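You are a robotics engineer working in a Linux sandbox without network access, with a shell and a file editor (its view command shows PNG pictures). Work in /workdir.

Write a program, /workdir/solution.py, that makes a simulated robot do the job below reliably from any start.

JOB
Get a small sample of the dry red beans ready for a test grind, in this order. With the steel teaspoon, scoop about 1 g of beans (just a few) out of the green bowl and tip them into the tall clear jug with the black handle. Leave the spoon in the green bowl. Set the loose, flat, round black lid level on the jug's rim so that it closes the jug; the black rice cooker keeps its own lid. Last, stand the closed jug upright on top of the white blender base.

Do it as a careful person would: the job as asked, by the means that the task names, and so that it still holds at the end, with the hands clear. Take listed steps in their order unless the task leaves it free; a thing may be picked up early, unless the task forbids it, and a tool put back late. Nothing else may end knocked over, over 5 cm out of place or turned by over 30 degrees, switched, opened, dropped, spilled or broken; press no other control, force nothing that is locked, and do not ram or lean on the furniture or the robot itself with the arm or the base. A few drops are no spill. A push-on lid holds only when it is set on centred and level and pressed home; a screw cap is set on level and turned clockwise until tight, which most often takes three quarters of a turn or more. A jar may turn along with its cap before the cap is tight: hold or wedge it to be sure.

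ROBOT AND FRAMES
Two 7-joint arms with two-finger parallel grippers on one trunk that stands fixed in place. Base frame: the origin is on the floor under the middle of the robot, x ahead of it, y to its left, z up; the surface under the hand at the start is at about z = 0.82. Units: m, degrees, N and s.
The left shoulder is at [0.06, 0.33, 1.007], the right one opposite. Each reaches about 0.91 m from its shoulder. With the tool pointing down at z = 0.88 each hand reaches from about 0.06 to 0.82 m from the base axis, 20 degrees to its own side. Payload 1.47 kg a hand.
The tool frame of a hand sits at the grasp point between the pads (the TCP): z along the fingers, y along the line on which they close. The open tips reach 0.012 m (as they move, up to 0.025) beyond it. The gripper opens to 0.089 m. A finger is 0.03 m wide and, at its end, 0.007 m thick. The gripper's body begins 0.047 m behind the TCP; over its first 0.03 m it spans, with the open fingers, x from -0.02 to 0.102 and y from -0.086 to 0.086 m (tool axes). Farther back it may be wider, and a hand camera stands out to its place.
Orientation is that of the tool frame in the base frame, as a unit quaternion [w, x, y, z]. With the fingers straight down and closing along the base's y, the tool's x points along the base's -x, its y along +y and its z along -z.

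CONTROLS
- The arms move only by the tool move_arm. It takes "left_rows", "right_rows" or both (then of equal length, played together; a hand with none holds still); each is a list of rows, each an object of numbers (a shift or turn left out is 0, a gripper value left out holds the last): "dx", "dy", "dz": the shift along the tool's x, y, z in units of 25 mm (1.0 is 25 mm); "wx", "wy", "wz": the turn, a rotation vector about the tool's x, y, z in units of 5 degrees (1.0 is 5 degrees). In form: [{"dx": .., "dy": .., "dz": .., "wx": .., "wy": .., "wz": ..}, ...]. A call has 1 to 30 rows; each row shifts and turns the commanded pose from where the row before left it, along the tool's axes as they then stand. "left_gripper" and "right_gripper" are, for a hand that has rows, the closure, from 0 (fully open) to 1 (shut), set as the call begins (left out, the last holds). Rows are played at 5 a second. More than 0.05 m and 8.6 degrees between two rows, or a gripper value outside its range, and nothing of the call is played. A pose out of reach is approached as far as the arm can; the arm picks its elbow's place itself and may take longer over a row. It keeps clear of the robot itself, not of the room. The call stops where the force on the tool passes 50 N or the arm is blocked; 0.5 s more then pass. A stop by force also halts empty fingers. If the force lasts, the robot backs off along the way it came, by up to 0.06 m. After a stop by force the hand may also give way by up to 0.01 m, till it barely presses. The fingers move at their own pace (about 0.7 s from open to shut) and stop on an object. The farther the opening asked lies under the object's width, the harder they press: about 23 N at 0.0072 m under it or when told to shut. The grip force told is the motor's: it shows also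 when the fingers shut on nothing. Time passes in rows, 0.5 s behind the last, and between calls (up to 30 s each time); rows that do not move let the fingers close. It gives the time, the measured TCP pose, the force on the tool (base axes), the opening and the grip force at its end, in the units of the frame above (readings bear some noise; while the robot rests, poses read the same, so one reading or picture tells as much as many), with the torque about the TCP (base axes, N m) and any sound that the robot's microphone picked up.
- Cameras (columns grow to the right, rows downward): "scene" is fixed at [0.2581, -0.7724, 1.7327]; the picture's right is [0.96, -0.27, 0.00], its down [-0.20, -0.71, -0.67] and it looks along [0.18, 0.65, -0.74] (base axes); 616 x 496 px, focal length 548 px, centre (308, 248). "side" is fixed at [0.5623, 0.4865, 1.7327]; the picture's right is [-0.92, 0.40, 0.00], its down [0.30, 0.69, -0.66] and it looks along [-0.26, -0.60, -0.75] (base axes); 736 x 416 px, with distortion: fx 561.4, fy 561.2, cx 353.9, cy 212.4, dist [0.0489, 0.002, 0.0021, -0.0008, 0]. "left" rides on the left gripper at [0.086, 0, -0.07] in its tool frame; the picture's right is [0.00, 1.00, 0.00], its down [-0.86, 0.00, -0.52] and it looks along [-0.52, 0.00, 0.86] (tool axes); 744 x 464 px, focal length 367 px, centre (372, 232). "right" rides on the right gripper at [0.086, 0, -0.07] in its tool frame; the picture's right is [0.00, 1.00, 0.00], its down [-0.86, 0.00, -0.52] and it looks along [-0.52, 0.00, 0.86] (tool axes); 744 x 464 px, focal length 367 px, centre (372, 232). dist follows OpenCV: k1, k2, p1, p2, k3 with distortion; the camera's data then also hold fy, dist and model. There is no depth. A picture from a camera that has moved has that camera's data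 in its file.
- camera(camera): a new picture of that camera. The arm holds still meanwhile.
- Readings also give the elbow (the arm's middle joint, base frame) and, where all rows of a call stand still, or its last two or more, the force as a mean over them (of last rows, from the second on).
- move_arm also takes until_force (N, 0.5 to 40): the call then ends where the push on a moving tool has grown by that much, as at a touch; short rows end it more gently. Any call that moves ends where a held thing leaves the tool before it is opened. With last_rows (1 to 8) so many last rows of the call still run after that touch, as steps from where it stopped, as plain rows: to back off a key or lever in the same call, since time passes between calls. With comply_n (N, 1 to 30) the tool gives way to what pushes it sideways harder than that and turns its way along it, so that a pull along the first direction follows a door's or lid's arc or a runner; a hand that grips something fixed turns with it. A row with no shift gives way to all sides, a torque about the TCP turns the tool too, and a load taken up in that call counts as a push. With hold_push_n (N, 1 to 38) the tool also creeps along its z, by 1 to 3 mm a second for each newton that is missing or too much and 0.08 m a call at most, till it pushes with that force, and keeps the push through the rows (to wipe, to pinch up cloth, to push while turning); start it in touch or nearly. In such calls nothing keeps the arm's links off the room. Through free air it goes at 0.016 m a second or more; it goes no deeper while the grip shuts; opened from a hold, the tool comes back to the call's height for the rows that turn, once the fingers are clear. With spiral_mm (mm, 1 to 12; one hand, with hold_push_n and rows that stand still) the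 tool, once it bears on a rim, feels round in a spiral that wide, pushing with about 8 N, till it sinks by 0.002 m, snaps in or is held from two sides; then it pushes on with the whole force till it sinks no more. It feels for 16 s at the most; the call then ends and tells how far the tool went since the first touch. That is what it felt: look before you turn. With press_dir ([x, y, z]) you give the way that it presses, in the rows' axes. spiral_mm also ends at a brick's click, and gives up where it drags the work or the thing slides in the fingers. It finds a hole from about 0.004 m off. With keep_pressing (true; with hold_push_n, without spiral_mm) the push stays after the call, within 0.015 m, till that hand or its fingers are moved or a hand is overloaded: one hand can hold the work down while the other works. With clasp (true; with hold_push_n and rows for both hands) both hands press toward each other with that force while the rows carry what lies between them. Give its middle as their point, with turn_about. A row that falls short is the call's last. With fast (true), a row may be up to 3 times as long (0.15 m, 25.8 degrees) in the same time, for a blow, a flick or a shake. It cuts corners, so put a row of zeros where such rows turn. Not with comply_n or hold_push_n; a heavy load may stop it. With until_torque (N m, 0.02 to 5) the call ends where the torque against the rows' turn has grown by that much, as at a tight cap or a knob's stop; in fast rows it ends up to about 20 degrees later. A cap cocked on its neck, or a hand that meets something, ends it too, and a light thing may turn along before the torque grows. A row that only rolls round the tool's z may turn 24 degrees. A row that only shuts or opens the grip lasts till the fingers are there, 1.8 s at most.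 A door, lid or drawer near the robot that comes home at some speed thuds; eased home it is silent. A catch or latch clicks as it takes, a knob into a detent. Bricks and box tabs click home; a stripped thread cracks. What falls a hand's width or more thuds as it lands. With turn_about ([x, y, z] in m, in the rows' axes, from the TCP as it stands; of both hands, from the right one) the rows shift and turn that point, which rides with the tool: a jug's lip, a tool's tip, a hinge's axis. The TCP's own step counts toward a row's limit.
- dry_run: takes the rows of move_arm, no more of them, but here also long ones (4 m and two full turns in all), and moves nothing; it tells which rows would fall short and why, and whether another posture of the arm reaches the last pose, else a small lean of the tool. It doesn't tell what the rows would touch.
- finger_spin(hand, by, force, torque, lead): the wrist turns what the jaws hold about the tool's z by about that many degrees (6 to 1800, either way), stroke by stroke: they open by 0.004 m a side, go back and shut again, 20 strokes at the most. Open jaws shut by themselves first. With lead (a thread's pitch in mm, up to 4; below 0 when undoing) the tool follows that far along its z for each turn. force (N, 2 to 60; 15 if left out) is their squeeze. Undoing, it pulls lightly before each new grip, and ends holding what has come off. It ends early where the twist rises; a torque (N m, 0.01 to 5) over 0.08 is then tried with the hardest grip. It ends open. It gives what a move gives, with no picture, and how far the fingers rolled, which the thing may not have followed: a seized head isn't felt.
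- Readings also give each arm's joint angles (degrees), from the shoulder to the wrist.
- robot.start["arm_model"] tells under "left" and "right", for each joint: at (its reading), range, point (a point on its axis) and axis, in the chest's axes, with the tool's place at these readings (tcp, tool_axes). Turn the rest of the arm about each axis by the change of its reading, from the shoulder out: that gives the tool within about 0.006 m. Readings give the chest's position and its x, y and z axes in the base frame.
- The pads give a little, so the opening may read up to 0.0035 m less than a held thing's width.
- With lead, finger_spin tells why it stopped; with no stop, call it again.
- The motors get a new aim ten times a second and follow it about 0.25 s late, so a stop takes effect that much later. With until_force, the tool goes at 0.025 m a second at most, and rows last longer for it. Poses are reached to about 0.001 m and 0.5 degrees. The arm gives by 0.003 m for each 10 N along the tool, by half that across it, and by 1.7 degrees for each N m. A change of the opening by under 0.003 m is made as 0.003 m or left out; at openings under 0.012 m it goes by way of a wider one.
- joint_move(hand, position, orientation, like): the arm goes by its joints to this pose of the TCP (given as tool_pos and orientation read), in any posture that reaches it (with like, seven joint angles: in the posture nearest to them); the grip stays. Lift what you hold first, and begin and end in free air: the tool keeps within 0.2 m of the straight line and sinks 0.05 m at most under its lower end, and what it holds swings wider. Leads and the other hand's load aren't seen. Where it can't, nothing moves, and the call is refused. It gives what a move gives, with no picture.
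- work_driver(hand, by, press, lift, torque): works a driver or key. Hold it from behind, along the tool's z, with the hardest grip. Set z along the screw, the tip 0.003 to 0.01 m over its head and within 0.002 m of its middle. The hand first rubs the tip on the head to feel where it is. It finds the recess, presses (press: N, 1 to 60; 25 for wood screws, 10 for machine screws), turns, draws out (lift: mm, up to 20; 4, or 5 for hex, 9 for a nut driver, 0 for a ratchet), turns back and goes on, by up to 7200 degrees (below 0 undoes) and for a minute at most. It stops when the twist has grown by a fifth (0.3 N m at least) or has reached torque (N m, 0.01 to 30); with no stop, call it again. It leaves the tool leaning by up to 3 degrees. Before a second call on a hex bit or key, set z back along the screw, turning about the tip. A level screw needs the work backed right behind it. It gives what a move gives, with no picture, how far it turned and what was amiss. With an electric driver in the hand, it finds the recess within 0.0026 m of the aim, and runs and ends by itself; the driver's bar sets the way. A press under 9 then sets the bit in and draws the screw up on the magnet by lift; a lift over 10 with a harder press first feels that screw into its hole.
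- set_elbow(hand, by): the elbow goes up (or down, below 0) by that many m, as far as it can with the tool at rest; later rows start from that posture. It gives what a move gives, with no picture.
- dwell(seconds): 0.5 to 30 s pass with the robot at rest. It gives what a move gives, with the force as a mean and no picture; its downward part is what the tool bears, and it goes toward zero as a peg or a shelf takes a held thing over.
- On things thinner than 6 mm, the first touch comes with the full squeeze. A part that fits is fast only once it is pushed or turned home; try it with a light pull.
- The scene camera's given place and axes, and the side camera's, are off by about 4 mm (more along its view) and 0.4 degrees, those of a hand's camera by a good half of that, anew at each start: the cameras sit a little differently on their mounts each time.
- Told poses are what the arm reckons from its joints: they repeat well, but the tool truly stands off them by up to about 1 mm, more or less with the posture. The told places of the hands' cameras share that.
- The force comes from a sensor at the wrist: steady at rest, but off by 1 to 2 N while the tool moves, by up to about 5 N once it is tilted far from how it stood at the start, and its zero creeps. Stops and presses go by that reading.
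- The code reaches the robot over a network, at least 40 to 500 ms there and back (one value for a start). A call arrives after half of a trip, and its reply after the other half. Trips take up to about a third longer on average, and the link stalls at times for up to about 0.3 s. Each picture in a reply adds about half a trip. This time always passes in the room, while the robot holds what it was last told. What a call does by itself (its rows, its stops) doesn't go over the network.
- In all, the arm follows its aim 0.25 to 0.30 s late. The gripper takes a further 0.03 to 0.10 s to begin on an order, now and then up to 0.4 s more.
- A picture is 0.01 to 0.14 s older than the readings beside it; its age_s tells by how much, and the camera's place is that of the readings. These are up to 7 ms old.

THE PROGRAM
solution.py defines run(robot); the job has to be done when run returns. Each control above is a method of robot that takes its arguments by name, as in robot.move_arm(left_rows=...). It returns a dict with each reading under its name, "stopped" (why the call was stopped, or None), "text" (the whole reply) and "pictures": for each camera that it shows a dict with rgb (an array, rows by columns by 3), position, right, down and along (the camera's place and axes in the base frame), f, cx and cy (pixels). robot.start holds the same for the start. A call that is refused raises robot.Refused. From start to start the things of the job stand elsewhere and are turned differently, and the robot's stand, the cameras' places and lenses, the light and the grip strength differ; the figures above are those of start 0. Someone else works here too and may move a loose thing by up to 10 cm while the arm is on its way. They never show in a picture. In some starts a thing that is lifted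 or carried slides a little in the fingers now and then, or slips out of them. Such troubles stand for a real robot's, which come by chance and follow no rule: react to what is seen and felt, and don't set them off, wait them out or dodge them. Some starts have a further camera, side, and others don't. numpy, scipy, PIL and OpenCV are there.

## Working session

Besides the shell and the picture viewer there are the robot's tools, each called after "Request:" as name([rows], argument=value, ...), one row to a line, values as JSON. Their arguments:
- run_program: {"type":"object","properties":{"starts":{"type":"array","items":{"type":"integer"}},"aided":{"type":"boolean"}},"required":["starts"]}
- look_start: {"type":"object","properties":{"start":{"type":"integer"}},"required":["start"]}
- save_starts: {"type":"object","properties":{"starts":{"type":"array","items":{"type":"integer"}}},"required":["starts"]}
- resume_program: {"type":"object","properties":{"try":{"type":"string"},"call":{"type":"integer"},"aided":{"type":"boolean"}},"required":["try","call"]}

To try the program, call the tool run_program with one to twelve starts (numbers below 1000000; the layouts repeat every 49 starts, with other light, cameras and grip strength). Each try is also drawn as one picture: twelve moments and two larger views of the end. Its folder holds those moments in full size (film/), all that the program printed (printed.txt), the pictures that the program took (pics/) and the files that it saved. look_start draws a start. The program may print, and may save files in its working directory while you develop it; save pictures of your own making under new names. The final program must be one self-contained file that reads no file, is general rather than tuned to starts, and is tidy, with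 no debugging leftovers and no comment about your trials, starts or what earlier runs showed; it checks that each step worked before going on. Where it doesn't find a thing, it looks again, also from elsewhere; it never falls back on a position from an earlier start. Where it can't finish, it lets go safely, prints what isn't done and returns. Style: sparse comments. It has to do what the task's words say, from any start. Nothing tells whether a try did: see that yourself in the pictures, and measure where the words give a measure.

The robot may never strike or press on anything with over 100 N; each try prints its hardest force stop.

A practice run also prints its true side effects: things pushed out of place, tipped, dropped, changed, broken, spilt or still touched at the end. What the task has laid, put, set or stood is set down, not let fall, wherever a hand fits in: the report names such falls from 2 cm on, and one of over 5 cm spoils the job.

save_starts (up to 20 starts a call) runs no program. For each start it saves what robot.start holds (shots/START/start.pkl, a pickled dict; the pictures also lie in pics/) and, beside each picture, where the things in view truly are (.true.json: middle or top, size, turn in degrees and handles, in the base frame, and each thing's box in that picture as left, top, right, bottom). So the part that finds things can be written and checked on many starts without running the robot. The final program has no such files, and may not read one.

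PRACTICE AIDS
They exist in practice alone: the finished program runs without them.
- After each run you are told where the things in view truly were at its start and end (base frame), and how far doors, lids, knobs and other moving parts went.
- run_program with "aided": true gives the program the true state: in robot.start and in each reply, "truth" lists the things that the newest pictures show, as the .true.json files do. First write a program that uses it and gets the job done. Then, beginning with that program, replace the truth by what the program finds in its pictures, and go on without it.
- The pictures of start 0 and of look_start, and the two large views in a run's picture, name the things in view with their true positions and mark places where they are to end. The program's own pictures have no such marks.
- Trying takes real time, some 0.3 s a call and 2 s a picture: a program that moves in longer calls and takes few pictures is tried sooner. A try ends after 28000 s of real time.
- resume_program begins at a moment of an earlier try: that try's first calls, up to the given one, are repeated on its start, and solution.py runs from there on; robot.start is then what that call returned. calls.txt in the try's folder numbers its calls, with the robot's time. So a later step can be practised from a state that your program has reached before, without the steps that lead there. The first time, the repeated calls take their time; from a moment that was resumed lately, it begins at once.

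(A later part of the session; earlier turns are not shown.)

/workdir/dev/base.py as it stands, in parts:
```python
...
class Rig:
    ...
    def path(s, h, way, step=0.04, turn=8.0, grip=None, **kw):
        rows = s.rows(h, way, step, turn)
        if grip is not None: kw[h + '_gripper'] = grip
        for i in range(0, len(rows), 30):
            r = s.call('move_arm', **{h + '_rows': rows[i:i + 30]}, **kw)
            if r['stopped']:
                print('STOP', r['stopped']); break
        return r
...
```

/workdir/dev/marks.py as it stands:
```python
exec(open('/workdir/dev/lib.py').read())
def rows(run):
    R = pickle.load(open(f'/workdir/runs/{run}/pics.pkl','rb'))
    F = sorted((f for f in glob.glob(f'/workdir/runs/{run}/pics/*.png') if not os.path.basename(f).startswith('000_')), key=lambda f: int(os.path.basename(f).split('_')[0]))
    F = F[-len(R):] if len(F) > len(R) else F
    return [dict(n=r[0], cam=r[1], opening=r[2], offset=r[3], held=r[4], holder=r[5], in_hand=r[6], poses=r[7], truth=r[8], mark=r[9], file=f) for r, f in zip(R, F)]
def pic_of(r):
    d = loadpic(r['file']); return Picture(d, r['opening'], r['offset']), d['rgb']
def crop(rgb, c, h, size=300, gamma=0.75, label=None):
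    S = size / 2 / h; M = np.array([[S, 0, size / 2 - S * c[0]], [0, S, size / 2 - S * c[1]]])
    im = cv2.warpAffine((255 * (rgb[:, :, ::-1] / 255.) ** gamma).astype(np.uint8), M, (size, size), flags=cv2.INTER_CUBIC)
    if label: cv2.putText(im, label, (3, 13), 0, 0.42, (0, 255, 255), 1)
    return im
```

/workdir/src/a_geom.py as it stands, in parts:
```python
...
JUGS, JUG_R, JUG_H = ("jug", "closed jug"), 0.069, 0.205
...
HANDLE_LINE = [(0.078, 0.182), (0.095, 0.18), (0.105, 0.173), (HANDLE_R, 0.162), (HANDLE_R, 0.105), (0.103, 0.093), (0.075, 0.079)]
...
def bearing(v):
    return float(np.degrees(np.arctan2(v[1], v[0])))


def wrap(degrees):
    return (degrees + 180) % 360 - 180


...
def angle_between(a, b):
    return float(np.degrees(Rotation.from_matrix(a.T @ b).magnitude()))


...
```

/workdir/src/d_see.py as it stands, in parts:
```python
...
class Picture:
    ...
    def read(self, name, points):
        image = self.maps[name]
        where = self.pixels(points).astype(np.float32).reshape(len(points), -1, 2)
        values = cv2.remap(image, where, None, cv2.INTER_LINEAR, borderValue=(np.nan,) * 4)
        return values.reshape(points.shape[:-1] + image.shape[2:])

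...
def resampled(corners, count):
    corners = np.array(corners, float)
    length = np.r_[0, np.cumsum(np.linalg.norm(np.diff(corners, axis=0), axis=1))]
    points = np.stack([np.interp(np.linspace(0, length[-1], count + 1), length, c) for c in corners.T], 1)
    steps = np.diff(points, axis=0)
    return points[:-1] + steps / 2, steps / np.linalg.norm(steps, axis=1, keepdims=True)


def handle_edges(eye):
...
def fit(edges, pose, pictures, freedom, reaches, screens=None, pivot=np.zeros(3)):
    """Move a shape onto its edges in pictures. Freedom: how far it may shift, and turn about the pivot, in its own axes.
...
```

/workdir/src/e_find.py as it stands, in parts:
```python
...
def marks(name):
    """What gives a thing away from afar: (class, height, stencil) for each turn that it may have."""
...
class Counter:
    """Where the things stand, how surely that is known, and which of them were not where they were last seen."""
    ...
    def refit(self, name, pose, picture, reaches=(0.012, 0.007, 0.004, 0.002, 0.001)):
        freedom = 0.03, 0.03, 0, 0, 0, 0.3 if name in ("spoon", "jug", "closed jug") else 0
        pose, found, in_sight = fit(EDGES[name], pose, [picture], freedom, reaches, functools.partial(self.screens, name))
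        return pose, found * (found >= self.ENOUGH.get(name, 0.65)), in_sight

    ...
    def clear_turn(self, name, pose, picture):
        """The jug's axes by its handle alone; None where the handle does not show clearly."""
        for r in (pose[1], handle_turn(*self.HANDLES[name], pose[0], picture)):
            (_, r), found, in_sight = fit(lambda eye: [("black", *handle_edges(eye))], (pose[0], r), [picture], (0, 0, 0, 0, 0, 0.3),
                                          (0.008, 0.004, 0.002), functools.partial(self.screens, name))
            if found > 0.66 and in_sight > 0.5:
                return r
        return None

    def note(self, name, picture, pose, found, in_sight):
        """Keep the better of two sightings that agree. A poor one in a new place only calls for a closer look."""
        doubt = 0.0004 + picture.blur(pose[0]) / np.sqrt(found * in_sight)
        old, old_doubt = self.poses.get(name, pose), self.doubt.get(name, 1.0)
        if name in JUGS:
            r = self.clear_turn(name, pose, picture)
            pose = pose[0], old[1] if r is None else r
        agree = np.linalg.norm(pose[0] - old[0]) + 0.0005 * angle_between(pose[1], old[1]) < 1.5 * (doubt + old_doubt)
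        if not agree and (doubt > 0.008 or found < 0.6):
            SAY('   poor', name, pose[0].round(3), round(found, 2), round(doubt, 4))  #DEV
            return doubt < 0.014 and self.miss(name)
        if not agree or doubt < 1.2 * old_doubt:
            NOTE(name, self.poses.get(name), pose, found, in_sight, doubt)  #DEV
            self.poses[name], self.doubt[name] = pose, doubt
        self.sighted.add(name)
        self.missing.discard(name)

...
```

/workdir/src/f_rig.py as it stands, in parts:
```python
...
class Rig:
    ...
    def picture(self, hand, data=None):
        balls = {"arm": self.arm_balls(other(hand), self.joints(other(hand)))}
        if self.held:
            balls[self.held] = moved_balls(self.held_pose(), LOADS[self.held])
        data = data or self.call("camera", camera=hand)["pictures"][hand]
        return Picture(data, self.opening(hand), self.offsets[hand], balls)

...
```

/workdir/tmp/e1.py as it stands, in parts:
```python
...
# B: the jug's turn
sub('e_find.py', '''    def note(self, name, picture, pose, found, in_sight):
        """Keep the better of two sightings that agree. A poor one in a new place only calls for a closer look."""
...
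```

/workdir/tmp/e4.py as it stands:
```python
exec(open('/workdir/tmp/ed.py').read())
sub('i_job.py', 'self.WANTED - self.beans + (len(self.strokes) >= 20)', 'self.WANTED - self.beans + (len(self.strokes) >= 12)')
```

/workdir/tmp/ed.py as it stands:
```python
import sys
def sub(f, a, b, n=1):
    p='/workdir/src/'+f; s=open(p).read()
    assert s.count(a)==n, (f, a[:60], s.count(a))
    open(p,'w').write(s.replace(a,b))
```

```bash
cd /workdir; cat src/d_see.py
```

```text
# ---------------------------------------------------------------- pictures

def ramp(value, zero, one):
    return np.clip((value - zero) / (one - zero), 0, 1)


def box(xs, ys, zs):
    return np.array([[x, y, z] for x in xs for y in ys for z in zs])


def finger_boxes(opening):
    tip, y = finger_tip(opening), opening / 2
    knuckle = box((-0.016, 0.016), (y + 0.002, y + 0.022), (tip - 0.06, tip - 0.038))
    one = [box((-0.015, 0.015), (y, y + 0.007), (tip - 0.045, tip)), box((-0.01, 0.01), (y, y + 0.0135), (tip - 0.05, tip - 0.008)),
           np.r_[knuckle, box((-0.014, 0.014), (0.01, 0.054 + 0.39 * opening), (-0.05, -0.045))]]
    return [corners * [1, side, 1] for corners in one for side in (-1, 1)]


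class Picture:
    """A hand camera's picture as maps of colour classes; what the fingers hide or the picture misses reads as NaN."""

    def __init__(self, data, opening, offset=np.zeros(3), balls=None):
        self.axes = Rotation.from_matrix(np.array([data["right"], data["down"], data["along"]]).T).as_matrix()
        tool = self.axes @ CAMERA_AXES.T
        self.tool = np.array(data["position"]) - tool @ CAMERA_AT, tool
        self.correct(offset)
        self.f, self.centre = data["f"], np.array([data["cx"], data["cy"]]) - 0.5
        self.opening, self.balls = opening, balls or {}
        rgb = cv2.GaussianBlur(np.asarray(data["rgb"], np.float32), (0, 0), 0.7)
        hidden = np.zeros(rgb.shape[:2], np.uint8)
        for corners in finger_boxes(opening):
            cv2.fillConvexPoly(hidden, cv2.convexHull(self.pixels(self.tool[0] + corners @ tool.T).astype(np.int32)), 1)
        hidden = cv2.dilate(hidden, np.ones((5, 5), np.uint8)) > 0
        self.maps = self.classes(rgb)
        unmasked = {"finger": 1 - ramp(self.maps["light"], 0.3, 0.9), "bare": self.maps["rgb"].copy()}
        for image in self.maps.values():
            image[hidden] = np.nan
        self.maps.update(unmasked)

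    def correct(self, offset):
        self.offset, self.eye = offset, self.tool[0] + self.tool[1] @ (CAMERA_AT + offset)

    @staticmethod
    def classes(rgb):
        r, g, b = np.moveaxis(rgb, 2, 0)
        warm, yellow = (r - g) / (r + g + 12), (g - b) / (g + b + 12)
        wood = (warm > 0.15) & (yellow > 0.05)
        scale = float(np.clip(np.median(r[wood]), 85, 200)) if wood.mean() > 0.05 else 120.0
        light, chroma = rgb.max(2) / scale, np.maximum(np.abs(warm), 0.7 * np.abs(yellow))
        grey = ramp(chroma, 0.19, 0.08)
        pale = (b + 0.5 * g) / scale
        slate = ramp(chroma, 0.17, 0.07) * ramp(light, 1.1, 0.7)
        glints = grey * cv2.morphologyEx(slate, cv2.MORPH_CLOSE, np.ones((13, 13)))
        return {"rgb": rgb / scale, "light": light, "grey": grey, "pale": pale, "wood": wood.astype(np.float32),
                "lines": ramp(cv2.morphologyEx(pale, cv2.MORPH_TOPHAT, np.ones((7, 7))), 0.03, 0.15),
                "black": ramp(np.ptp(rgb, axis=2) / scale, 0.22, 0.11) * ramp(light, 1.0, 0.6),
                "slate": np.maximum(slate, glints),
                "white": ramp(chroma, 0.13, 0.07) * ramp(light, 0.55, 0.85),
                "green": ramp((g - np.maximum(r, b)) / (g + 20), 0.03, 0.13),
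                "yellow": ramp(yellow - 1.4 * warm, 0.0, 0.12) * ramp(warm, -0.05, 0.0) * ramp(yellow, 0.1, 0.2),
                "blue": ramp((b - r) / (b + r + 20), 0.08, 0.2) * ramp((b - g) / (b + g + 20), 0, 0.05),
                "red": ramp(warm, 0.36, 0.44) * ramp(light, 0.4, 0.6)}

    def pixels(self, points):
        c = (points - self.eye) @ self.axes
        return np.where(c[..., 2:] > 0.005, self.centre + self.f * c[..., :2] / np.maximum(c[..., 2:], 0.005), -9e3).clip(-9e3, 9e3)

    def blur(self, point):
        """How far off a place on the counter may be when it is told from this picture."""
        ray = self.eye - point
        return 0.005 * (ray @ ray) / max(ray[2], 0.1)

    def read(self, name, points):
        image = self.maps[name]
        where = self.pixels(points).astype(np.float32).reshape(len(points), -1, 2)
        values = cv2.remap(image, where, None, cv2.INTER_LINEAR, borderValue=(np.nan,) * 4)
        return values.reshape(points.shape[:-1] + image.shape[2:])

    def edges(self, kind, points, normals, reach):
        """For each point: how far along its normal the edge of that kind lies, and how clear it is (NaN: out of sight)."""
        pixel = (np.linalg.norm(points - self.eye, axis=1) / self.f)[:, None]
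        spread = np.linspace(-1, 1, 41)
        offsets = spread * (reach + 1.5 * pixel)
        look = lambda name, shift: self.read(name, points[:, None] + (offsets + shift)[..., None] * normals[:, None])
        if kind == "ridge":
            wide = 0.0022 + 1.5 * pixel
            clear = response = (look("pale", 0) - np.maximum(look("pale", -wide), look("pale", wide))) / 0.12
        else:
            colours = "bare" if kind == "finger" else "rgb"
            jump = np.abs(look(colours, -pixel) - look(colours, pixel)).sum(2)
            clear = ramp(jump, 0.03, 0.15) * (3 * jump if kind == "any" else 1.5 * (look(kind, -2.2 * pixel) - look(kind, 2.2 * pixel)))
            response = np.clip(clear, 0, 0.7) * np.sqrt(jump)
        response = np.nan_to_num(response).clip(0) * (1 - 0.4 * spread ** 2)
        rows, best = np.arange(len(points)), response.argmax(1)
        near = np.abs(offsets - offsets[rows, best, None]) <= np.maximum(1.2 * pixel, 0.06 * reach)
        weight = near * (response - 0.6 * response.max(1, keepdims=True)).clip(0) + 1e-9
        found = np.nan_to_num(clear[rows, best]).clip(0, 1)
        return (weight * offsets).sum(1) / weight.sum(1), np.where(np.isnan(clear[:, 20]), np.nan, found)


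# ---------------------------------------------------------------- shapes: edges to expect, in a thing's own frame

def along_curve(points, tangents, eye):
    normals = np.cross(points - eye, tangents)
    return points, normals / np.linalg.norm(normals, axis=-1, keepdims=True)


def outline(profile, eye, count=60):
    """Silhouette of a round body given by rings of (radius, height)."""
    out = heading(np.arange(count) * 360.0 / count)
    radius, height = np.array(profile).T
    ring = np.argmax((radius - (out @ eye)[:, None]) / np.maximum(eye[2] - height, 1e-4), 1)
    return along_curve(radius[ring, None] * out + height[ring, None] * UP, np.cross(UP, out), eye)


def resampled(corners, count):
    corners = np.array(corners, float)
    length = np.r_[0, np.cumsum(np.linalg.norm(np.diff(corners, axis=0), axis=1))]
    points = np.stack([np.interp(np.linspace(0, length[-1], count + 1), length, c) for c in corners.T], 1)
    steps = np.diff(points, axis=0)
    return points[:-1] + steps / 2, steps / np.linalg.norm(steps, axis=1, keepdims=True)


def handle_edges(eye):
    middle, tangents = resampled([(r, 0, z) for r, z in HANDLE_LINE], 30)
    rays = (middle - eye) / np.linalg.norm(middle - eye, axis=1, keepdims=True)
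    middle, across = along_curve(middle, tangents, eye)
    use = np.abs(np.sum(rays * tangents, 1)) < 0.95
    normals = np.r_[across[use], -across[use]]
    return np.tile(middle[use], (2, 1)) + HANDLE_BAR * normals, normals


def spoon_edges(eye):
    x, half, z = np.array(SPOON_SHAPE).T
    points, normals = along_curve(*resampled(np.r_[np.c_[x, -half, z], np.c_[x, half, z][::-1], [[x[0], -half[0], z[0]]]], 110), eye)
    return [("grey", points + 0.00025 * normals, normals)]


def spoon_handle_edges(eye):
    (_, points, normals), = spoon_edges(eye)
    return [("any", points[points[:, 0] < 0.02], normals[points[:, 0] < 0.02])]


def finger_edges(opening, eye):
    tip, y = finger_tip(opening), opening / 2
    lines = [[(0.016, y + 0.007, tip - 0.03), (0.016, y + 0.007, tip - 0.004)], [(0.0153, y + 0.006, tip - 0.001), (0.0153, y + 0.003, tip - 0.001)],
             [(0.012, y, tip - 0.0004), (-0.01, y, tip - 0.0004)], [(-0.014, y, tip - 0.004), (-0.014, y, tip - 0.03)]]
    points, tangents = map(np.concatenate, zip(*[resampled(line, count) for line, count in zip(lines, (12, 5, 12, 12))]))
    mirror = np.array([1, -1, 1])
    return [("finger", *along_curve(np.r_[points, points * mirror], np.r_[tangents, -tangents * mirror], eye))]


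def jug_edges(eye, closed=False, handle=True):
    points, normals = outline([COLLAR], eye, 36)
    near = points[:, :2] @ unit(eye[:2]) > COLLAR[0] * ((0.1 if closed else 0.5) + 0.04 / np.hypot(*eye[:2]))
    edges = [("black", points[near], normals[near])] if near.any() else []
    if closed:
        edges += [("slate", *outline([(r, z + LID_SEAT) for r, z in LID_SHAPE], eye))]
    else:
        edges += [("ridge", *outline([RIM], eye, 72)), ("any", *outline([CONE], eye, 24))]
    return edges + [("black", *handle_edges(eye))] * handle


EDGES = {"bowl": lambda eye: [("green", *outline(BOWL_SHAPE, eye))],
         "lid": lambda eye: [("slate", *outline(LID_SHAPE, eye))],
         "base": lambda eye: [("white", *outline(BASE_SHAPE, eye, 48)), ("black", *outline([DRIVE], eye, 24))],
         "spoon": spoon_edges, "jug": jug_edges, "closed jug": lambda eye: jug_edges(eye, True),
         "cooker": lambda eye: [("black", *outline(COOKER_SHAPE, eye))],
         **{colour: lambda eye, c=colour: [(c, *outline([(MUG_R - 0.002, 0.003), (MUG_R, MUG_H)], eye, 40))] for colour in MUGS}}


def screened(points, eye, posts, balls):
    """Which points the eye cannot see for upright cylinders or balls."""
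    rays, hit = (eye - points)[:, None], np.zeros(len(points), bool)
    if len(posts):
        posts = np.asarray(posts)
        away = posts[:, :2] - points[:, None, :2]
        low, high = ((posts[:, k] - points[:, 2:]) / np.maximum(rays[..., 2], 1e-6) for k in (3, 4))
        t = np.sum(away * rays[..., :2], 2) / (np.sum(rays[..., :2] ** 2, 2) + 1e-9)
        t = np.minimum(np.maximum(t, low.clip(0)), high.clip(0, 1))
        hit |= ((np.linalg.norm(away - t[..., None] * rays[..., :2], axis=2) < posts[:, 2]) & (high > 0) & (low < 1)).any(1)
    if len(balls):
        away = balls[:, :3] - points[:, None]
        t = (np.sum(away * rays, 2) / np.sum(rays ** 2, 2)).clip(0, 1)
        hit |= (np.linalg.norm(away - t[..., None] * rays, axis=2) < balls[:, 3]).any(1)
    return hit


def fit(edges, pose, pictures, freedom, reaches, screens=None, pivot=np.zeros(3)):
    """Move a shape onto its edges in pictures. Freedom: how far it may shift, and turn about the pivot, in its own axes.

    Returns the pose, the share of its edges in sight that were found, and the share in sight.
    """
    (p, r), freedom, moved = pose, np.array(freedom, float), np.zeros(6)
    for reach in reaches:
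        rows = []
        for picture in pictures:
            for kind, points, normals in edges(r.T @ (picture.eye - p)):
                world = p + points @ r.T
                miss, clear = picture.edges(kind, world, normals @ r.T, reach)
                if screens:
                    clear[screened(world, picture.eye, *screens(picture))] = np.nan
                noise = 0.0003 + 0.0035 * np.linalg.norm(world - picture.eye, axis=1)
                rows.append(np.c_[normals, np.cross(points - pivot, normals), miss, clear, noise])
        rows = np.concatenate(rows)
        in_sight = ~np.isnan(rows[:, 7])
        if in_sight.sum() < 8:
            return (p, r), 0.0, 0.0
        slope, (miss, clear, noise), step = rows[in_sight, :6] * freedom, rows[in_sight, 6:].T, np.zeros(6)
        for scale in (1.0, 0.5, 0.25, 0.25):
            weight = 0.2 * clear / (1 + ((miss - slope @ step) / (scale * reach + 0.5 * noise)) ** 2) ** 2 / noise ** 2
            step = np.linalg.solve(slope.T * weight @ slope + np.eye(6), slope.T * weight @ miss - moved)
        moved += step
        twist = Rotation.from_rotvec((freedom * step)[3:]).as_matrix()
        p, r = compose((p, r), ((freedom * step)[:3] + pivot - twist @ pivot, twist))
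    found = (clear > 0.3) & (np.abs(miss - slope @ step) < 0.0004 + noise)
    return (p, r), float(found.mean()), float(in_sight.mean())


def camera_offset(picture):
    """How far a hand's camera sits off its told place, as the fingers in its picture tell, and how well they do."""
    (p, r), found, _ = fit(lambda eye: finger_edges(picture.opening, eye), picture.tool, [picture],
                           (0.003, 0.003, 0.003, 0, 0, 0), (0.006, 0.003, 0.0015, 0.0005, 0.0003))
    return picture.offset + r.T @ (picture.tool[0] - p), found


def hanging_jug(name, pose, pictures, screens):
    """Fit a jug that hangs by its handle; if it is not as it was, try the ways in which it can swing between the pads."""
    pivot, closing = HANDLE_TOP - 0.02 * UP, pictures[0].tool[1][:, 1]
    fitted = lambda start: fit(EDGES[name], start, pictures, (0.002, 0.002, 0.005, 0.08, 0.1, 0.1), (0.02, 0.012, 0.007, 0.004, 0.002, 0.001), screens, pivot)
    best = fitted(pose)
    if best[1] < 0.5:
        swung = [turn(closing, nod) @ pose[1] @ turn(UP, twist) for nod in range(-45, 46, 15) for twist in range(-60, 61, 20)]
        fits = [fitted((pose[0] + (pose[1] - r) @ pivot, r)) for r in swung]
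        best = fitted(max(fits, key=lambda f: f[1] * np.sqrt(f[2]))[0])
    return best


def slipped(slips):
    """The spoon against how it was pinched, for rows of slide along its handle, nod and roll."""
    slide, nod, roll = slips.T
    r = Rotation.from_rotvec(np.outer(nod, [0, 1, 0]), degrees=True) * Rotation.from_rotvec(np.outer(roll, SPOON_STEM), degrees=True)
    return SPOON_PINCH - r.apply(SPOON_PINCH - np.outer(slide, SPOON_STEM)), r.as_matrix()


def spoon_slip(picture, pinched):
    """The slide, nod and roll that lay the spoon's bowl on its outline in a picture; None if that is not clear."""
    (_, points, normals), = spoon_edges(pinched[1].T @ (picture.eye - pinched[0]))
    points, normals = points[points[:, 0] > 0.026], normals[points[:, 0] > 0.026]
    best, steps = np.array([-0.009, 8.0, 0.0]), np.array([0.002, 4.0, 8.0])
    for counts, gap in (((7, 6, 3), 0.001), ((2, 2, 2), 0.0006), ((2, 2, 2), 0.0004), ((2, 2, 2), 0.0003)):
        tries = best + steps * box(*[range(-n, n + 1) for n in counts])
        p, r = slipped(tries)
        rings = [pinched[0] + (p[:, None] + (points + k * normals) @ r.transpose(0, 2, 1)) @ pinched[1].T for k in (-gap, gap, gap + 0.001)]
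        across, beyond = np.abs(np.diff(np.log([picture.read("rgb", ring) + 0.1 for ring in rings]), axis=0)).sum(3)
        edge = across / (across + 2 * beyond + 0.1)  # the steel mirrors any colour, but outside it the picture is calm
        score = np.nansum(edge, 1) / (np.isfinite(edge).sum(1) + 4)
        best, steps = tries[score.argmax()], steps / 2
    SAY('   slip', (best * [1000, 1, 1]).round(1).tolist(), round(score.max(), 2))  #DEV
    return best if score.max() > 0.46 else None


def level_grid(xs, ys, height):
    return np.stack(np.meshgrid(xs, ys, [height], indexing="ij"), -1)[:, :, 0]


def beans_in_spoon(picture, spoon):
    """Count what has a bean's colour and outline; the beans' images in the steel are a deeper red and shapeless."""
    cell = 0.0004
    plane = level_grid(np.arange(0.016, 0.08, cell), np.arange(-0.02, 0.02, cell), 0.006)
    rgb = np.nan_to_num(picture.read("rgb", spoon[0] + plane @ spoon[1].T))
    x, half, _ = np.array(SPOON_SHAPE).T
    inside = np.interp(plane[..., 0], x, half, right=0) - np.abs(plane[..., 1])
    rgb = rgb / (np.percentile(rgb[inside > 0, 1], 90) + 0.01)
    r, g, b = np.moveaxis(rgb, 2, 0)
    warm, hue = (r - g) / (r + g + 0.03), (g - b) / (np.abs(r - b) + 0.02)
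    coloured = (ramp(warm, 0.1, 0.22) * ramp(warm, 0.7, 0.55) * ramp(g, 0.06, 0.12) * ramp(hue, 0.42, 0.3)).astype(np.float32)
    slopes = np.stack(np.gradient(np.log(rgb + 0.06), axis=(0, 1)), -1)
    rims = {a: cv2.dilate(ramp(np.abs(slopes @ heading(a)[:2]).sum(2), 0.1, 0.45), np.ones((2, 2))) for a in range(0, 180, 15)}
    span = level_grid(*[np.arange(-16, 17) * cell] * 2, 0)[..., :2]
    around = heading(np.arange(0, 360, 15))[:, :2]
    shapes, outlined = [], []
    for yaw in rims:
        axes = attitude(yaw)[:2, :2]
        shapes.append((np.linalg.norm(span @ axes / BEAN * 2, axis=2) < 1).astype(np.float32))
        spots, normals = np.round((around * BEAN / 2) @ axes.T / cell).astype(int), (around / BEAN) @ axes.T
        outlined.append(np.mean([np.roll(rims[round(bearing(n) / 15) % 12 * 15], -spot, (0, 1)) for spot, n in zip(spots, normals)], 0))
    outlined = np.array(outlined) * ramp(inside, 0.0005, 0.0045)
    BEANMAP(coloured, rgb * 1.6)  #DEV
    for count in range(12):
        score = np.array([cv2.filter2D(coloured, -1, shape / shape.sum()) for shape in shapes]).clip(0) * outlined
        which, row, column = np.unravel_index(score.argmax(), score.shape)
        BEANMAP(score.max(), (which, row, column))  #DEV
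        if score.max() < 0.56:
            break
        middle = np.zeros_like(coloured)
        middle[row, column] = 1
        coloured[cv2.filter2D(middle, -1, shapes[which]) > 0.5] = -0.5
    return count


def beans_show_in_jug(picture, jug):
    """Whether there is red round the cone on the jug's floor, as seen from above."""
    plane = level_grid(*[np.arange(-0.05, 0.05, 0.0005)] * 2, 0.028)
    r, g, b = np.moveaxis(np.nan_to_num(picture.read("rgb", jug + plane)), 2, 0)
    red = ((r - g) / (r + g + 0.05) > 0.12) & (g - b < 0.35 * (r - b)) & (np.linalg.norm(plane[..., :2], axis=2) < 0.047)
    BEANMAP(red, np.stack([r, g, b], 2))  #DEV
    return red.sum() * 0.0005 ** 2 > 0.2 * BEAN.prod()
```

```bash
cd /workdir; cp -r src tmp/src_v6; cat tmp/t36.py; echo ------; cat tmp/t38.py; echo -----; cat dev/log2.py; echo ----; cat dev/offline.py; ls runs/029_start29; tail -20 runs/029_start29/printed.txt | cut -c1-220
```

```text
exec(open('/workdir/dev/marks.py').read())
good,bad=[],[]
for run in ['025_start29','025_start12','025_start13','025_start5','025_start11']:
    R=rows(run); k=0
    for r in R[::(1 if '29' in run else 5)][:16]:
        name=[n for n in JUGS if n in r['poses']]
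        t=r['truth'].get('blender jug')
        if not name or not t or r['held'] in JUGS: continue
        name=name[0]; pic,rgb=pic_of(r); c=Counter(); c.poses=dict(r['poses']); c.wall=0.85
        pose,found,ins=c.search(name,pic,c.poses[name][0])
        if not found: continue
        e=wrap(bearing(pose[1][:,0])-t['yaw'])
        _,f,s=fit(lambda eye:[("black",*handle_edges(eye))],pose,[pic],np.zeros(6),(0.002,),functools.partial(c.screens,name))
        (good if abs(e)<10 else bad).append((round(f,2),round(s,2)))
print('good',sorted(good)); print('bad',sorted(bad))
------
exec(open('/workdir/dev/marks.py').read())
R={r['n']:r for r in rows('028_start29')}; ims=[]
for n in (4,8,7):
    r=R[n]; pic,rgb=pic_of(r); c=Counter(); c.poses=dict(R[8]['poses']); c.wall=0.9
    pose,found,ins=c.refit('jug',c.poses['jug'],pic); print(n,r['cam'],pose[0],bearing(pose[1][:,0]),found,ins)
    ims.append(overlay(pic,rgb,EDGES['jug'],pose,330))
    k=c.clear_turn('jug',pose,pic); print('  turn',None if k is None else bearing(k[:,0]))
    pose,found,ins=c.search('jug',pic,c.poses['jug'][0])
    if found:
        k=c.clear_turn('jug',pose,pic); print('  search',pose[0],bearing(pose[1][:,0]),found,ins,None if k is None else bearing(k[:,0]))
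        ims.append(overlay(pic,rgb,EDGES['jug'],pose,330))
cv2.imwrite('tmp/m.png',grid(ims,5))
-----
import pickle as _pickle
_T, _P, _M = {}, [], []
import time as _time
_N = [0]
_F = open('log.txt', 'a', buffering=1)
def SAY(*a):
    print(*a, file=_F)
def LOG(rig, control, a, r):
    _N[0] += 1
    _T.update(TRUTH(r))
    if control == 'camera':
        SAY(f'  [{_N[0]}] camera {a["camera"]}')
        _P.append((_N[0], a['camera'], rig.opening(a['camera']), rig.offsets[a['camera']], rig.held, rig.holder, rig.in_hand, dict(rig.counter.poses), TRUTH(r), _M.pop() if _M else None))
        _pickle.dump(_P, open('pics.pkl', 'wb')); return
    if control == 'dry_run': return
    h = a.get('hand') or ('left' if 'left_rows' in a else 'right' if 'right_rows' in a else getattr(rig, '_h', 'left'))
    rig._h = h
    p, R = rig.pose(h)
    x = {k: v for k, v in a.items() if not k.endswith('rows') and k not in ('hand', 'position', 'orientation', 'like')}
    extra = f' like_err={np.abs(np.degrees(rig.joints(h)) - a["like"]).max():.0f}' if 'like' in a else ''
    snd = [l for l in r['text'].split('\n') if 'sound' in l or 'heard' in l]
    SAY(f'  [{_N[0]}] {r["time"]:.1f} {control[:5]} {h[0]} n={len(a.get(h + "_rows", []))} {x or ""} p={p.round(4).tolist()} z={R[:, 2].round(2).tolist()} w={rig.opening(h)}/{r[h + "_grasp_force"]} F={r.get(h + "_mean force", r[h + "_contact_force"])} T={r[h + "_ft_torque"]} q={np.degrees(rig.joints(h)).round().astype(int).tolist()}{extra} {snd or ""} {(r["stopped"] or "")[:110]}')
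def TRUTH(r):
    t = r.get('truth') or []
    out = {}
    for x in t:
        k = x['name']
        while k in out: k += '+'
        out[k] = x
    return out
_NAMES = {'bowl': 'plastic bowl', 'lid': 'blender lid', 'base': 'blender', 'spoon': 'teaspoon', 'jug': 'blender jug', 'closed jug': 'blender jug'}
def MARK(rig, what): _M.append(what)
def NOTE(name, old, pose, found, in_sight, doubt):
    t = _T.get(_NAMES.get(name)); err = ''
    if t:
        c = np.array(t['centre'][:2]) - (0.025 * heading(t['yaw'])[:2] if 'jug' in name else 0)
        err = f' err={(1000 * (pose[0][:2] - c)).round(1).tolist()}' + (f",{wrap(bearing(pose[1][:, 0]) - t['yaw']):.1f}" if name in ('spoon', 'jug', 'closed jug') else '')
    d = 1000 * np.linalg.norm(pose[0] - old[0]) if old else -1
    SAY(f'   note {name} {pose[0][:2].round(4).tolist()} {bearing(pose[1][:, 0]):.0f} f={found:.2f} s={in_sight:.2f} doubt={1000 * doubt:.1f} moved={d:.1f}{err}')
def HELD(rig, pose, found, in_sight):
    was = compose(rig.pose(rig.holder), rig.in_hand); d = compose(inverse(was), pose); t = _T.get(_NAMES[rig.held], {})
    e = Rotation.from_matrix(pose[1]).as_euler('ZYX', degrees=True).round(1).tolist()
    SAY(f'   held {rig.held} f={found:.2f} s={in_sight:.2f} shift={(1000 * d[0]).round(1).tolist()} turn={Rotation.from_matrix(d[1]).as_rotvec(degrees=True).round(1).tolist()} at={pose[0].round(4).tolist()} ypr={e} true={t.get("centre")} {t.get("yaw")} tilt={t.get("tilt")} z={t.get("foot_top_z")}')
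def BEANMAP(*a): pass
----
exec(open('/workdir/dev/lib.py').read())
exec(open('/workdir/dev/fake.py').read())
import re
W=pickle.load(open('tmp/world.pkl','rb'))
class Stub:
    def __init__(s,tool): s.tool=tool; s.eye=tool[0]
def camera_offset(p): return np.zeros(3),0
def beans_show_in_jug(*a): return True
Counter.refit=lambda self,name,pose,*a:(pose,1,1)
def _upd(self,p): self.sighted|=set(self.poses)
Counter.update=_upd
Counter.measure_wall=lambda *a:None
said=[]
def SAY(*a):
    if a[0]=='   best': said.append(f'{a[1].split()[0][:4]}{str(a[2]).replace(" ","").replace("left","L").replace("right","R").replace(chr(39),"")}{a[3]}')
class J(Job):
    def picture(s,hand,data=None): return Stub(s.pose(hand))
    def survey(s):
        s.counter.wall=W[s.n][0]; s.counter.poses=dict(W[s.n][1]); s.counter.doubt={k:0.001 for k in s.counter.poses}
        if s.jitter is not None: s.jitter(s)
        for h in HANDS: s.park(h)
    def see_held(s,p=None): return True
    def holding(s): return True
    def holding_well(s): return True
    def count_beans(s): return s.script.pop(0)
    def grip(s,hand,o): return Job.grip(s,hand,o or {0.02:0.007,0.075:0.052,0.032:0.018}.get(round(s.opening(hand),3),0.007))
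    def touch(s,hand,shift,force,step=0):
        s.go(hand,(s.pose(hand)[0]+0.63*shift,s.pose(hand)[1])); return True
    def lower(s,f):
        z=s.held_pose()[0][2]-TABLE; floor=LID_SEAT if z>0.19 else BASE_H if z>0.14 else 0
        s.go(s.holder,raised(s.pose(s.holder),floor-z))
    def feel(s,hand): return np.zeros(3)
    def check_spoon_in_bowl(s,*a): pass
def jitter(seed):
    def f(j):
        rng=np.random.default_rng([j.n,seed]); c=j.counter
        for name in rng.permutation(['spoon','jug','lid','bowl'])[:2]:
            p,r=c.poses.pop(name)
            for _ in range(100):
                q=p+rng.uniform(0.04,0.1)*heading(rng.uniform(0,360)),turn(UP,rng.uniform(-40,40))@r
                mine=np.array(posts_of(name,q)); others=np.array([x for v in c.posts().values() for x in v if x[2]!=0.12 or x[3]==TABLE])
                gap=np.linalg.norm(mine[:,None,:2]-others[:,:2],axis=2)-mine[:,2:3]-others[:,2]
                if gap.min()>0.015 and q[0][0]>c.wall-0.6 and abs(q[0][1])<0.45: break
            else: q=p,r
            c.poses[name]=q
    return f
def one(n,jitter=None):
    f=Fake(n); f.st['stopped']=None; j=J(f); j.n=n; j.jitter=jitter; j.script=[5,2,2,0,2,2,0]+[0]*9; said.clear(); t0=time.time(); res=''
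    steps=[j.survey,j.fetch_beans,j.leave_spoon,j.close_jug,j.mount_jug,j.clear_away]
    while steps:
        try:
            if j.setbacks: j.recover(isinstance(last,Blocked))
            steps[0](); steps.pop(0); j.progress()
        except Trouble as t:
            last=t
            res+=f'[{steps[0].__name__}: {t}]'; j.setbacks+=1
            if j.setbacks>int(os.environ.get('TRIES',3)): res='FAIL '+res; break
    sc=lambda w:float(re.search(r'[-0-9.]+$',w).group())
    print(n,res or 'ok',f'cpu{time.time()-t0:.0f}',*[w.replace('array([','').replace(',0.82])','').replace('np.float64','') for w in said if sc(w)<0.25 or w[:4] in('reac','move') or os.environ.get('ALL')],flush=True)
if __name__=='__main__':
    for a in sys.argv[1:]:
        n,_,seed=a.partition(':'); print(seed and seed+'/',end=''); one(int(n),jitter(int(seed)) if seed else None)
calls.txt
film
film.png
log.txt
pics
printed.txt
solution.py
```

```bash
cd /workdir; cat dev/ev.sh dev/lg.sh dev/restore.py dev/marks.py; cat dev/e13.py dev/e14.py
```

```text
#!/bin/bash
# ev.sh runprefix... : events only
for d in "$@"; do for r in /workdir/runs/$d; do echo "== $(basename $r)"; awk '/^  \[/{n=$1} /TROUBLE|COUNT|missing|poor|no room|refused|seat|push|STEP/{printf "%s %s\n",n,$0} /note/{match($0,/moved=[0-9.]+/); if (substr($0,RSTART+6,RLENGTH-6)+0>12) print n,$0}' $r/log.txt | sed -e 's/   */ /g' -e 's/ in jug / j/' -e 's/COUNT /C/' -e 's/STEP \([a-z]*\) [a-z ]* \([0-9]\)/S:\1\2/' -e 's/, /,/g' -e 's/ f=.* moved/ moved/' -e 's/stopped in row [0-9]* ([a-z]* hand): //' -e 's/did not get where it should//' | cut -c1-110 | tr '\n' ';' | cut -c1-${W:-1500}; echo; done; done
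#!/bin/bash
# lg.sh run [from-pattern] : compact log
f=/workdir/runs/$1/log.txt
sed -n "/${2:-STEP}/,\$p" $f | grep -v camera | grep -v -E "note .* moved=[0-9]\.[0-9] " | sed -e 's/ q=\[[^]]*\]//' -e 's/ z=\[[^]]*\]//' -e 's/stopped in row \([0-9]*\) ([a-z]* hand): the force on the tool changed.*/TOUCH \1/' -e "s/'until_force'/uf/" -e 's/, /,/g' -e 's/move_ //' -e 's/^ *//' | cut -c1-${3:-200}
# restore.py RUN CALL -> tmp/state.py with restored(robot): a Job as it was at that call
import pickle, sys, base64
P=pickle.load(open(f'/workdir/runs/{sys.argv[1]}/pics.pkl','rb')); n=int(sys.argv[2])
rows=[p for p in P if p[0]<=n]; last=rows[-1]
off={p[1]:p[3] for p in rows}
W=pickle.load(open('/workdir/tmp/world.pkl','rb')); k=int(sys.argv[1].split('start')[1])%49
blob=base64.b64encode(pickle.dumps(dict(off=off,held=last[4],holder=last[5],in_hand=last[6],poses=last[7],wall=W[k][0]))).decode()
open('/workdir/tmp/state.py','w').write(f'''
def restored(robot):
    import base64
    s=_pickle.loads(base64.b64decode("{blob}"))
    job=Job.__new__(Job); Rig.__init__(job,robot)
    job.setbacks, job.tried, job.views = 0, [], []
    job.pinched, job.slip, job.unseen = None, np.zeros(3), 0
    job.beans, job.strokes, job.keen, job.beans_done = 4, [], 0.0, False
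    job.offsets=s['off']; job.held,job.holder,job.in_hand=s['held'],s['holder'],s['in_hand']
    job.counter.poses=s['poses']; job.counter.doubt={{k:0.003 for k in s['poses']}}; job.counter.wall=s['wall']
    job.parked={{'left':np.radians([22,-45,-39,98,4,115,-60]),'right':np.radians([-32,-26,-18,96,22,123,71])}}
    return job
''')
print(last[0],last[4],list(last[7]))
exec(open('/workdir/dev/lib.py').read())
def rows(run):
    R = pickle.load(open(f'/workdir/runs/{run}/pics.pkl','rb'))
    F = sorted((f for f in glob.glob(f'/workdir/runs/{run}/pics/*.png') if not os.path.basename(f).startswith('000_')), key=lambda f: int(os.path.basename(f).split('_')[0]))
    F = F[-len(R):] if len(F) > len(R) else F
    return [dict(n=r[0], cam=r[1], opening=r[2], offset=r[3], held=r[4], holder=r[5], in_hand=r[6], poses=r[7], truth=r[8], mark=r[9], file=f) for r, f in zip(R, F)]
def pic_of(r):
    d = loadpic(r['file']); return Picture(d, r['opening'], r['offset']), d['rgb']
def crop(rgb, c, h, size=300, gamma=0.75, label=None):
    S = size / 2 / h; M = np.array([[S, 0, size / 2 - S * c[0]], [0, S, size / 2 - S * c[1]]])
    im = cv2.warpAffine((255 * (rgb[:, :, ::-1] / 255.) ** gamma).astype(np.uint8), M, (size, size), flags=cv2.INTER_CUBIC)
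    if label: cv2.putText(im, label, (3, 13), 0, 0.42, (0, 255, 255), 1)
    return im
def run(robot):
    job = restored(robot)
    job.parked['left'] = job.joints('left')
    job.slip = np.array([0, -6., 2]); job.pinched = compose(job.in_hand, inverse([p[0] for p in slipped(job.slip[None])]))
    job.strokes = [60]
    for keen in (0.5, 1, 0, 1, 0.5, 1, 0.5, 0):
        job.keen = keen
        try:
            job.have_spoon(); job.take_stroke(); n = job.count_beans()
            print(keen, job.strokes[-1], n, job.slip.round(3), job.where('bowl')[0].round(4))
            if n: job.tip_back()
            else: job.keep_level = False; job.withdraw(job.holder)
        except Trouble as t:
            print('trouble', t); job.setbacks += 1; job.recover(isinstance(t, Blocked))
def run(robot):
    job = Job(robot)
    for h in HANDS: job.park(h)
    hand = 'right'
    def jm(q):
        tcp, rot = job.chains[hand].forward(np.radians(q)[None])[:2]
        x, y, z, w = Rotation.from_matrix(rot[0]).as_quat().tolist()
        t0 = robot.dwell(seconds=0.5)['time']; a = np.degrees(job.joints(hand))
        try: r = job.state = robot.joint_move(hand=hand, position=tcp[0].tolist(), orientation=[w,x,y,z], like=list(q))
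        except robot.Refused as e: SAY('JM refused', a.round().astype(int).tolist(), q, str(e)[:50]); return
        b = np.degrees(job.joints(hand))
        SAY('JM', round(r['time']-t0,2), round(np.abs(b-a).max()), round(np.abs(b-q).max()), a.round().astype(int).tolist(), b.round().astype(int).tolist(), r['stopped'])
        return r
    first = True
    for a, b in PAIRS[hand[0]]:
        jm(a); r = jm(b)
        if first and r: SAY(r['text'][:400]); first = False
def SIDE(robot):
    import os
    return 'start29' in os.getcwd() or os.path.exists('right')
```

```bash
cd /workdir; cat > tmp/p1.py <<'E'
exec(open('/workdir/tmp/ed.py').read())
sub('e_find.py', '''            (_, r), found, in_sight = fit(lambda eye: [("black", *handle_edges(eye))], (pose[0], r), [picture], (0, 0, 0, 0, 0, 0.3),
                                          (0.008, 0.004, 0.002), functools.partial(self.screens, name))
            if found > 0.66 and in_sight > 0.5:
                return r
''', '''            (p, r), found, in_sight = fit(lambda eye: [("black", *handle_edges(eye))], (pose[0], r), [picture], (0, 0, 0, 0, 0, 0.3),
                                          (0.008, 0.004, 0.002), functools.partial(self.screens, name))
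            dark = picture.read("light", p + resampled([(x, 0, z) for x, z in HANDLE_LINE], 16)[0] @ r.T)
            SAY('   handle', round(bearing(r[:, 0])), round(found, 2), round(in_sight, 2), np.nanmedian(dark).round(2)) if VERBOSE else 0  #DEV
            if found > 0.66 and in_sight > 0.5 and np.nanmedian(dark) < 0.6:
                return r
''')
sub('e_find.py', '''            pose = pose[0], old[1] if r is None else r
''', '''            unsure = r is None or (name in self.poses and doubt > 0.008 and angle_between(r, old[1]) > 15)
            pose = pose[0], old[1] if unsure else r
''')
E
python3 tmp/p1.py; echo "VERBOSE = False" >> dev/log2.py; cat dev/lib.py | head -40
cat > tmp/t40.py <<'E'
exec(open('/workdir/dev/marks.py').read())
out=[]
def SAY(*a):
    if a[0]=='   handle': last.append(a[1:])
VERBOSE=True
for run in sorted(os.path.basename(d) for d in glob.glob('runs/028_*'))+['025_start29','025_start12','025_start13','025_start5','025_start11']:
    R=rows(run); good=[];bad=[]
    for r in R[::(3 if '29' in run else 7)][:12]:
        name=[n for n in JUGS if n in r['poses']]
        t=r['truth'].get('blender jug')
        if not name or not t or r['held'] in JUGS: continue
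        name=name[0]; pic,rgb=pic_of(r); c=Counter(); c.poses=dict(r['poses']); c.wall=0.85
        pose,found,ins=c.refit(name,c.poses[name],pic)
        if not found: continue
        last=[]
        c.clear_turn(name,pose,pic)
        for y,f,s,d in last:
            if f>0.66 and s>0.5: (good if abs(wrap(y-t['yaw']))<10 else bad).append(float(d))
    print(run,'good',np.round(sorted(good),2).tolist(),'bad',np.round(bad,2).tolist())
E
OMP_NUM_THREADS=1 python3 tmp/t40.py 2>&1 | grep -v Warn
```

```text
import sys, os, glob, json, pickle, time, warnings
os.chdir('/workdir')
for _f in sorted(glob.glob('/workdir/src/*.py')): exec(compile(open(_f).read(), _f, 'exec'))
sys.path.insert(0, '/workdir/dev')
from tr import truth, start
np.set_printoptions(precision=4, suppress=True, linewidth=170)
def hcat(ims):
    h = max(i.shape[0] for i in ims); return np.hstack([np.pad(i, ((0, h - i.shape[0]), (0, 3), (0, 0))) for i in ims])
def vcat(ims):
    w = max(i.shape[1] for i in ims); return np.vstack([np.pad(i, ((0, 3), (0, w - i.shape[1]), (0, 0))) for i in ims])
def grid(ims, cols): return vcat([hcat(ims[i:i + cols]) for i in range(0, len(ims), cols)])
def loadpic(path):
    path = path[:-4] if path.endswith('.png') else path
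    d = json.load(open(path + '.json')); d['rgb'] = cv2.imread(path + '.png')[:, :, ::-1].copy(); return d
NAMES = {'bowl': 'plastic bowl', 'lid': 'blender lid', 'base': 'blender', 'spoon': 'teaspoon', 'jug': 'blender jug'}
def true_pose(T, name):
    t = T[NAMES[name]]; c = np.array(t['centre'][:2])
    if name == 'jug': c = c - 0.025 * heading(t['yaw'])[:2]
    return at(c, 0), attitude(t['yaw'])
def overlay(pic, rgb, edges, pose, size=400, reach=0.002, gamma=0.7, label=None):
    p, r = pose; G = edges(r.T @ (pic.eye - p))
    uv = np.concatenate([pic.pixels(p + P @ r.T) for _, P, _ in G]); uv = uv[(uv[:, 0] > -50) & (uv[:, 0] < 800) & (uv[:, 1] > -50) & (uv[:, 1] < 520)]
    if not len(uv): return np.zeros((size, size, 3), np.uint8)
    c = (uv.max(0) + uv.min(0)) / 2; h = np.ptp(uv, axis=0).max() / 2 * 1.1 + 4; S = size / 2 / h
    M = np.array([[S, 0, size / 2 - S * c[0]], [0, S, size / 2 - S * c[1]]])
    im = cv2.warpAffine((255 * (rgb[:, :, ::-1] / 255.) ** gamma).astype(np.uint8), M, (size, size), flags=cv2.INTER_CUBIC)
    for k, P, N in G:
        W = p + P @ r.T; m, cl = pic.edges(k, W, N @ r.T, reach)
        for u, c_ in zip(pic.pixels(W) @ M[:, :2].T + M[:, 2], cl):
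            cv2.circle(im, tuple(np.round(u).astype(int).tolist()), 1, (255, 128, 0) if np.isnan(c_) else (0, 255, 255) if c_ > 0.3 else (255, 0, 255), -1)
    if label: cv2.putText(im, label, (3, 13), 0, 0.42, (255, 255, 255), 1)
    return im
def true_things(s):
    out = {}; mugs = []
    for f in sorted(glob.glob(f'/workdir/shots/{s}/pics/*.true.json')):
        for t in json.load(open(f))['things']:
            if t['name'] == 'plastic mug' and not any(m['centre'] == t['centre'] for m in mugs): mugs.append(t)
    T = truth(s)
    for n in NAMES:
        if NAMES[n] in T: out[n] = true_pose(T, n)
  SAY('   handle', round(bearing(r[:, 0])), round(found, 2), round(in_sight, 2), np.nanmedian(dark).round(2)) if VERBOSE else 0  #DEV
028_start17 good [0.1, 0.13, 0.13] bad []
028_start18 good [0.11, 0.11, 0.12, 0.17] bad []
028_start19 good [0.12, 0.13, 0.15, 0.25] bad []
028_start20 good [0.13, 0.14, 0.14, 0.15, 0.16] bad []
028_start21 good [0.1, 0.12, 0.16, 0.16] bad []
028_start22 good [0.12, 0.12, 0.14, 0.14] bad []
028_start23 good [0.33, 0.35, 0.37, 0.59, 0.6, 0.6, 0.64, 0.65] bad []
028_start24 good [0.16, 0.16, 0.21, 0.47] bad []
028_start25 good [0.13, 0.15, 0.15, 0.16, 0.17] bad []
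028_start26 good [0.15, 0.17, 0.17, 0.17, 0.2, 0.39] bad []
028_start27 good [0.22, 0.24, 0.26, 0.26, 0.26, 0.26, 0.26, 0.53] bad []
028_start29 good [] bad []
025_start29 good [] bad []
025_start12 good [0.15, 0.33] bad []
025_start13 good [0.13, 0.13, 0.22] bad []
025_start5 good [0.12, 0.15, 0.15, 0.16, 0.2, 0.22, 0.88, 0.88, 1.18] bad []
025_start11 good [0.11, 0.15, 0.16, 0.16, 0.23] bad []
```

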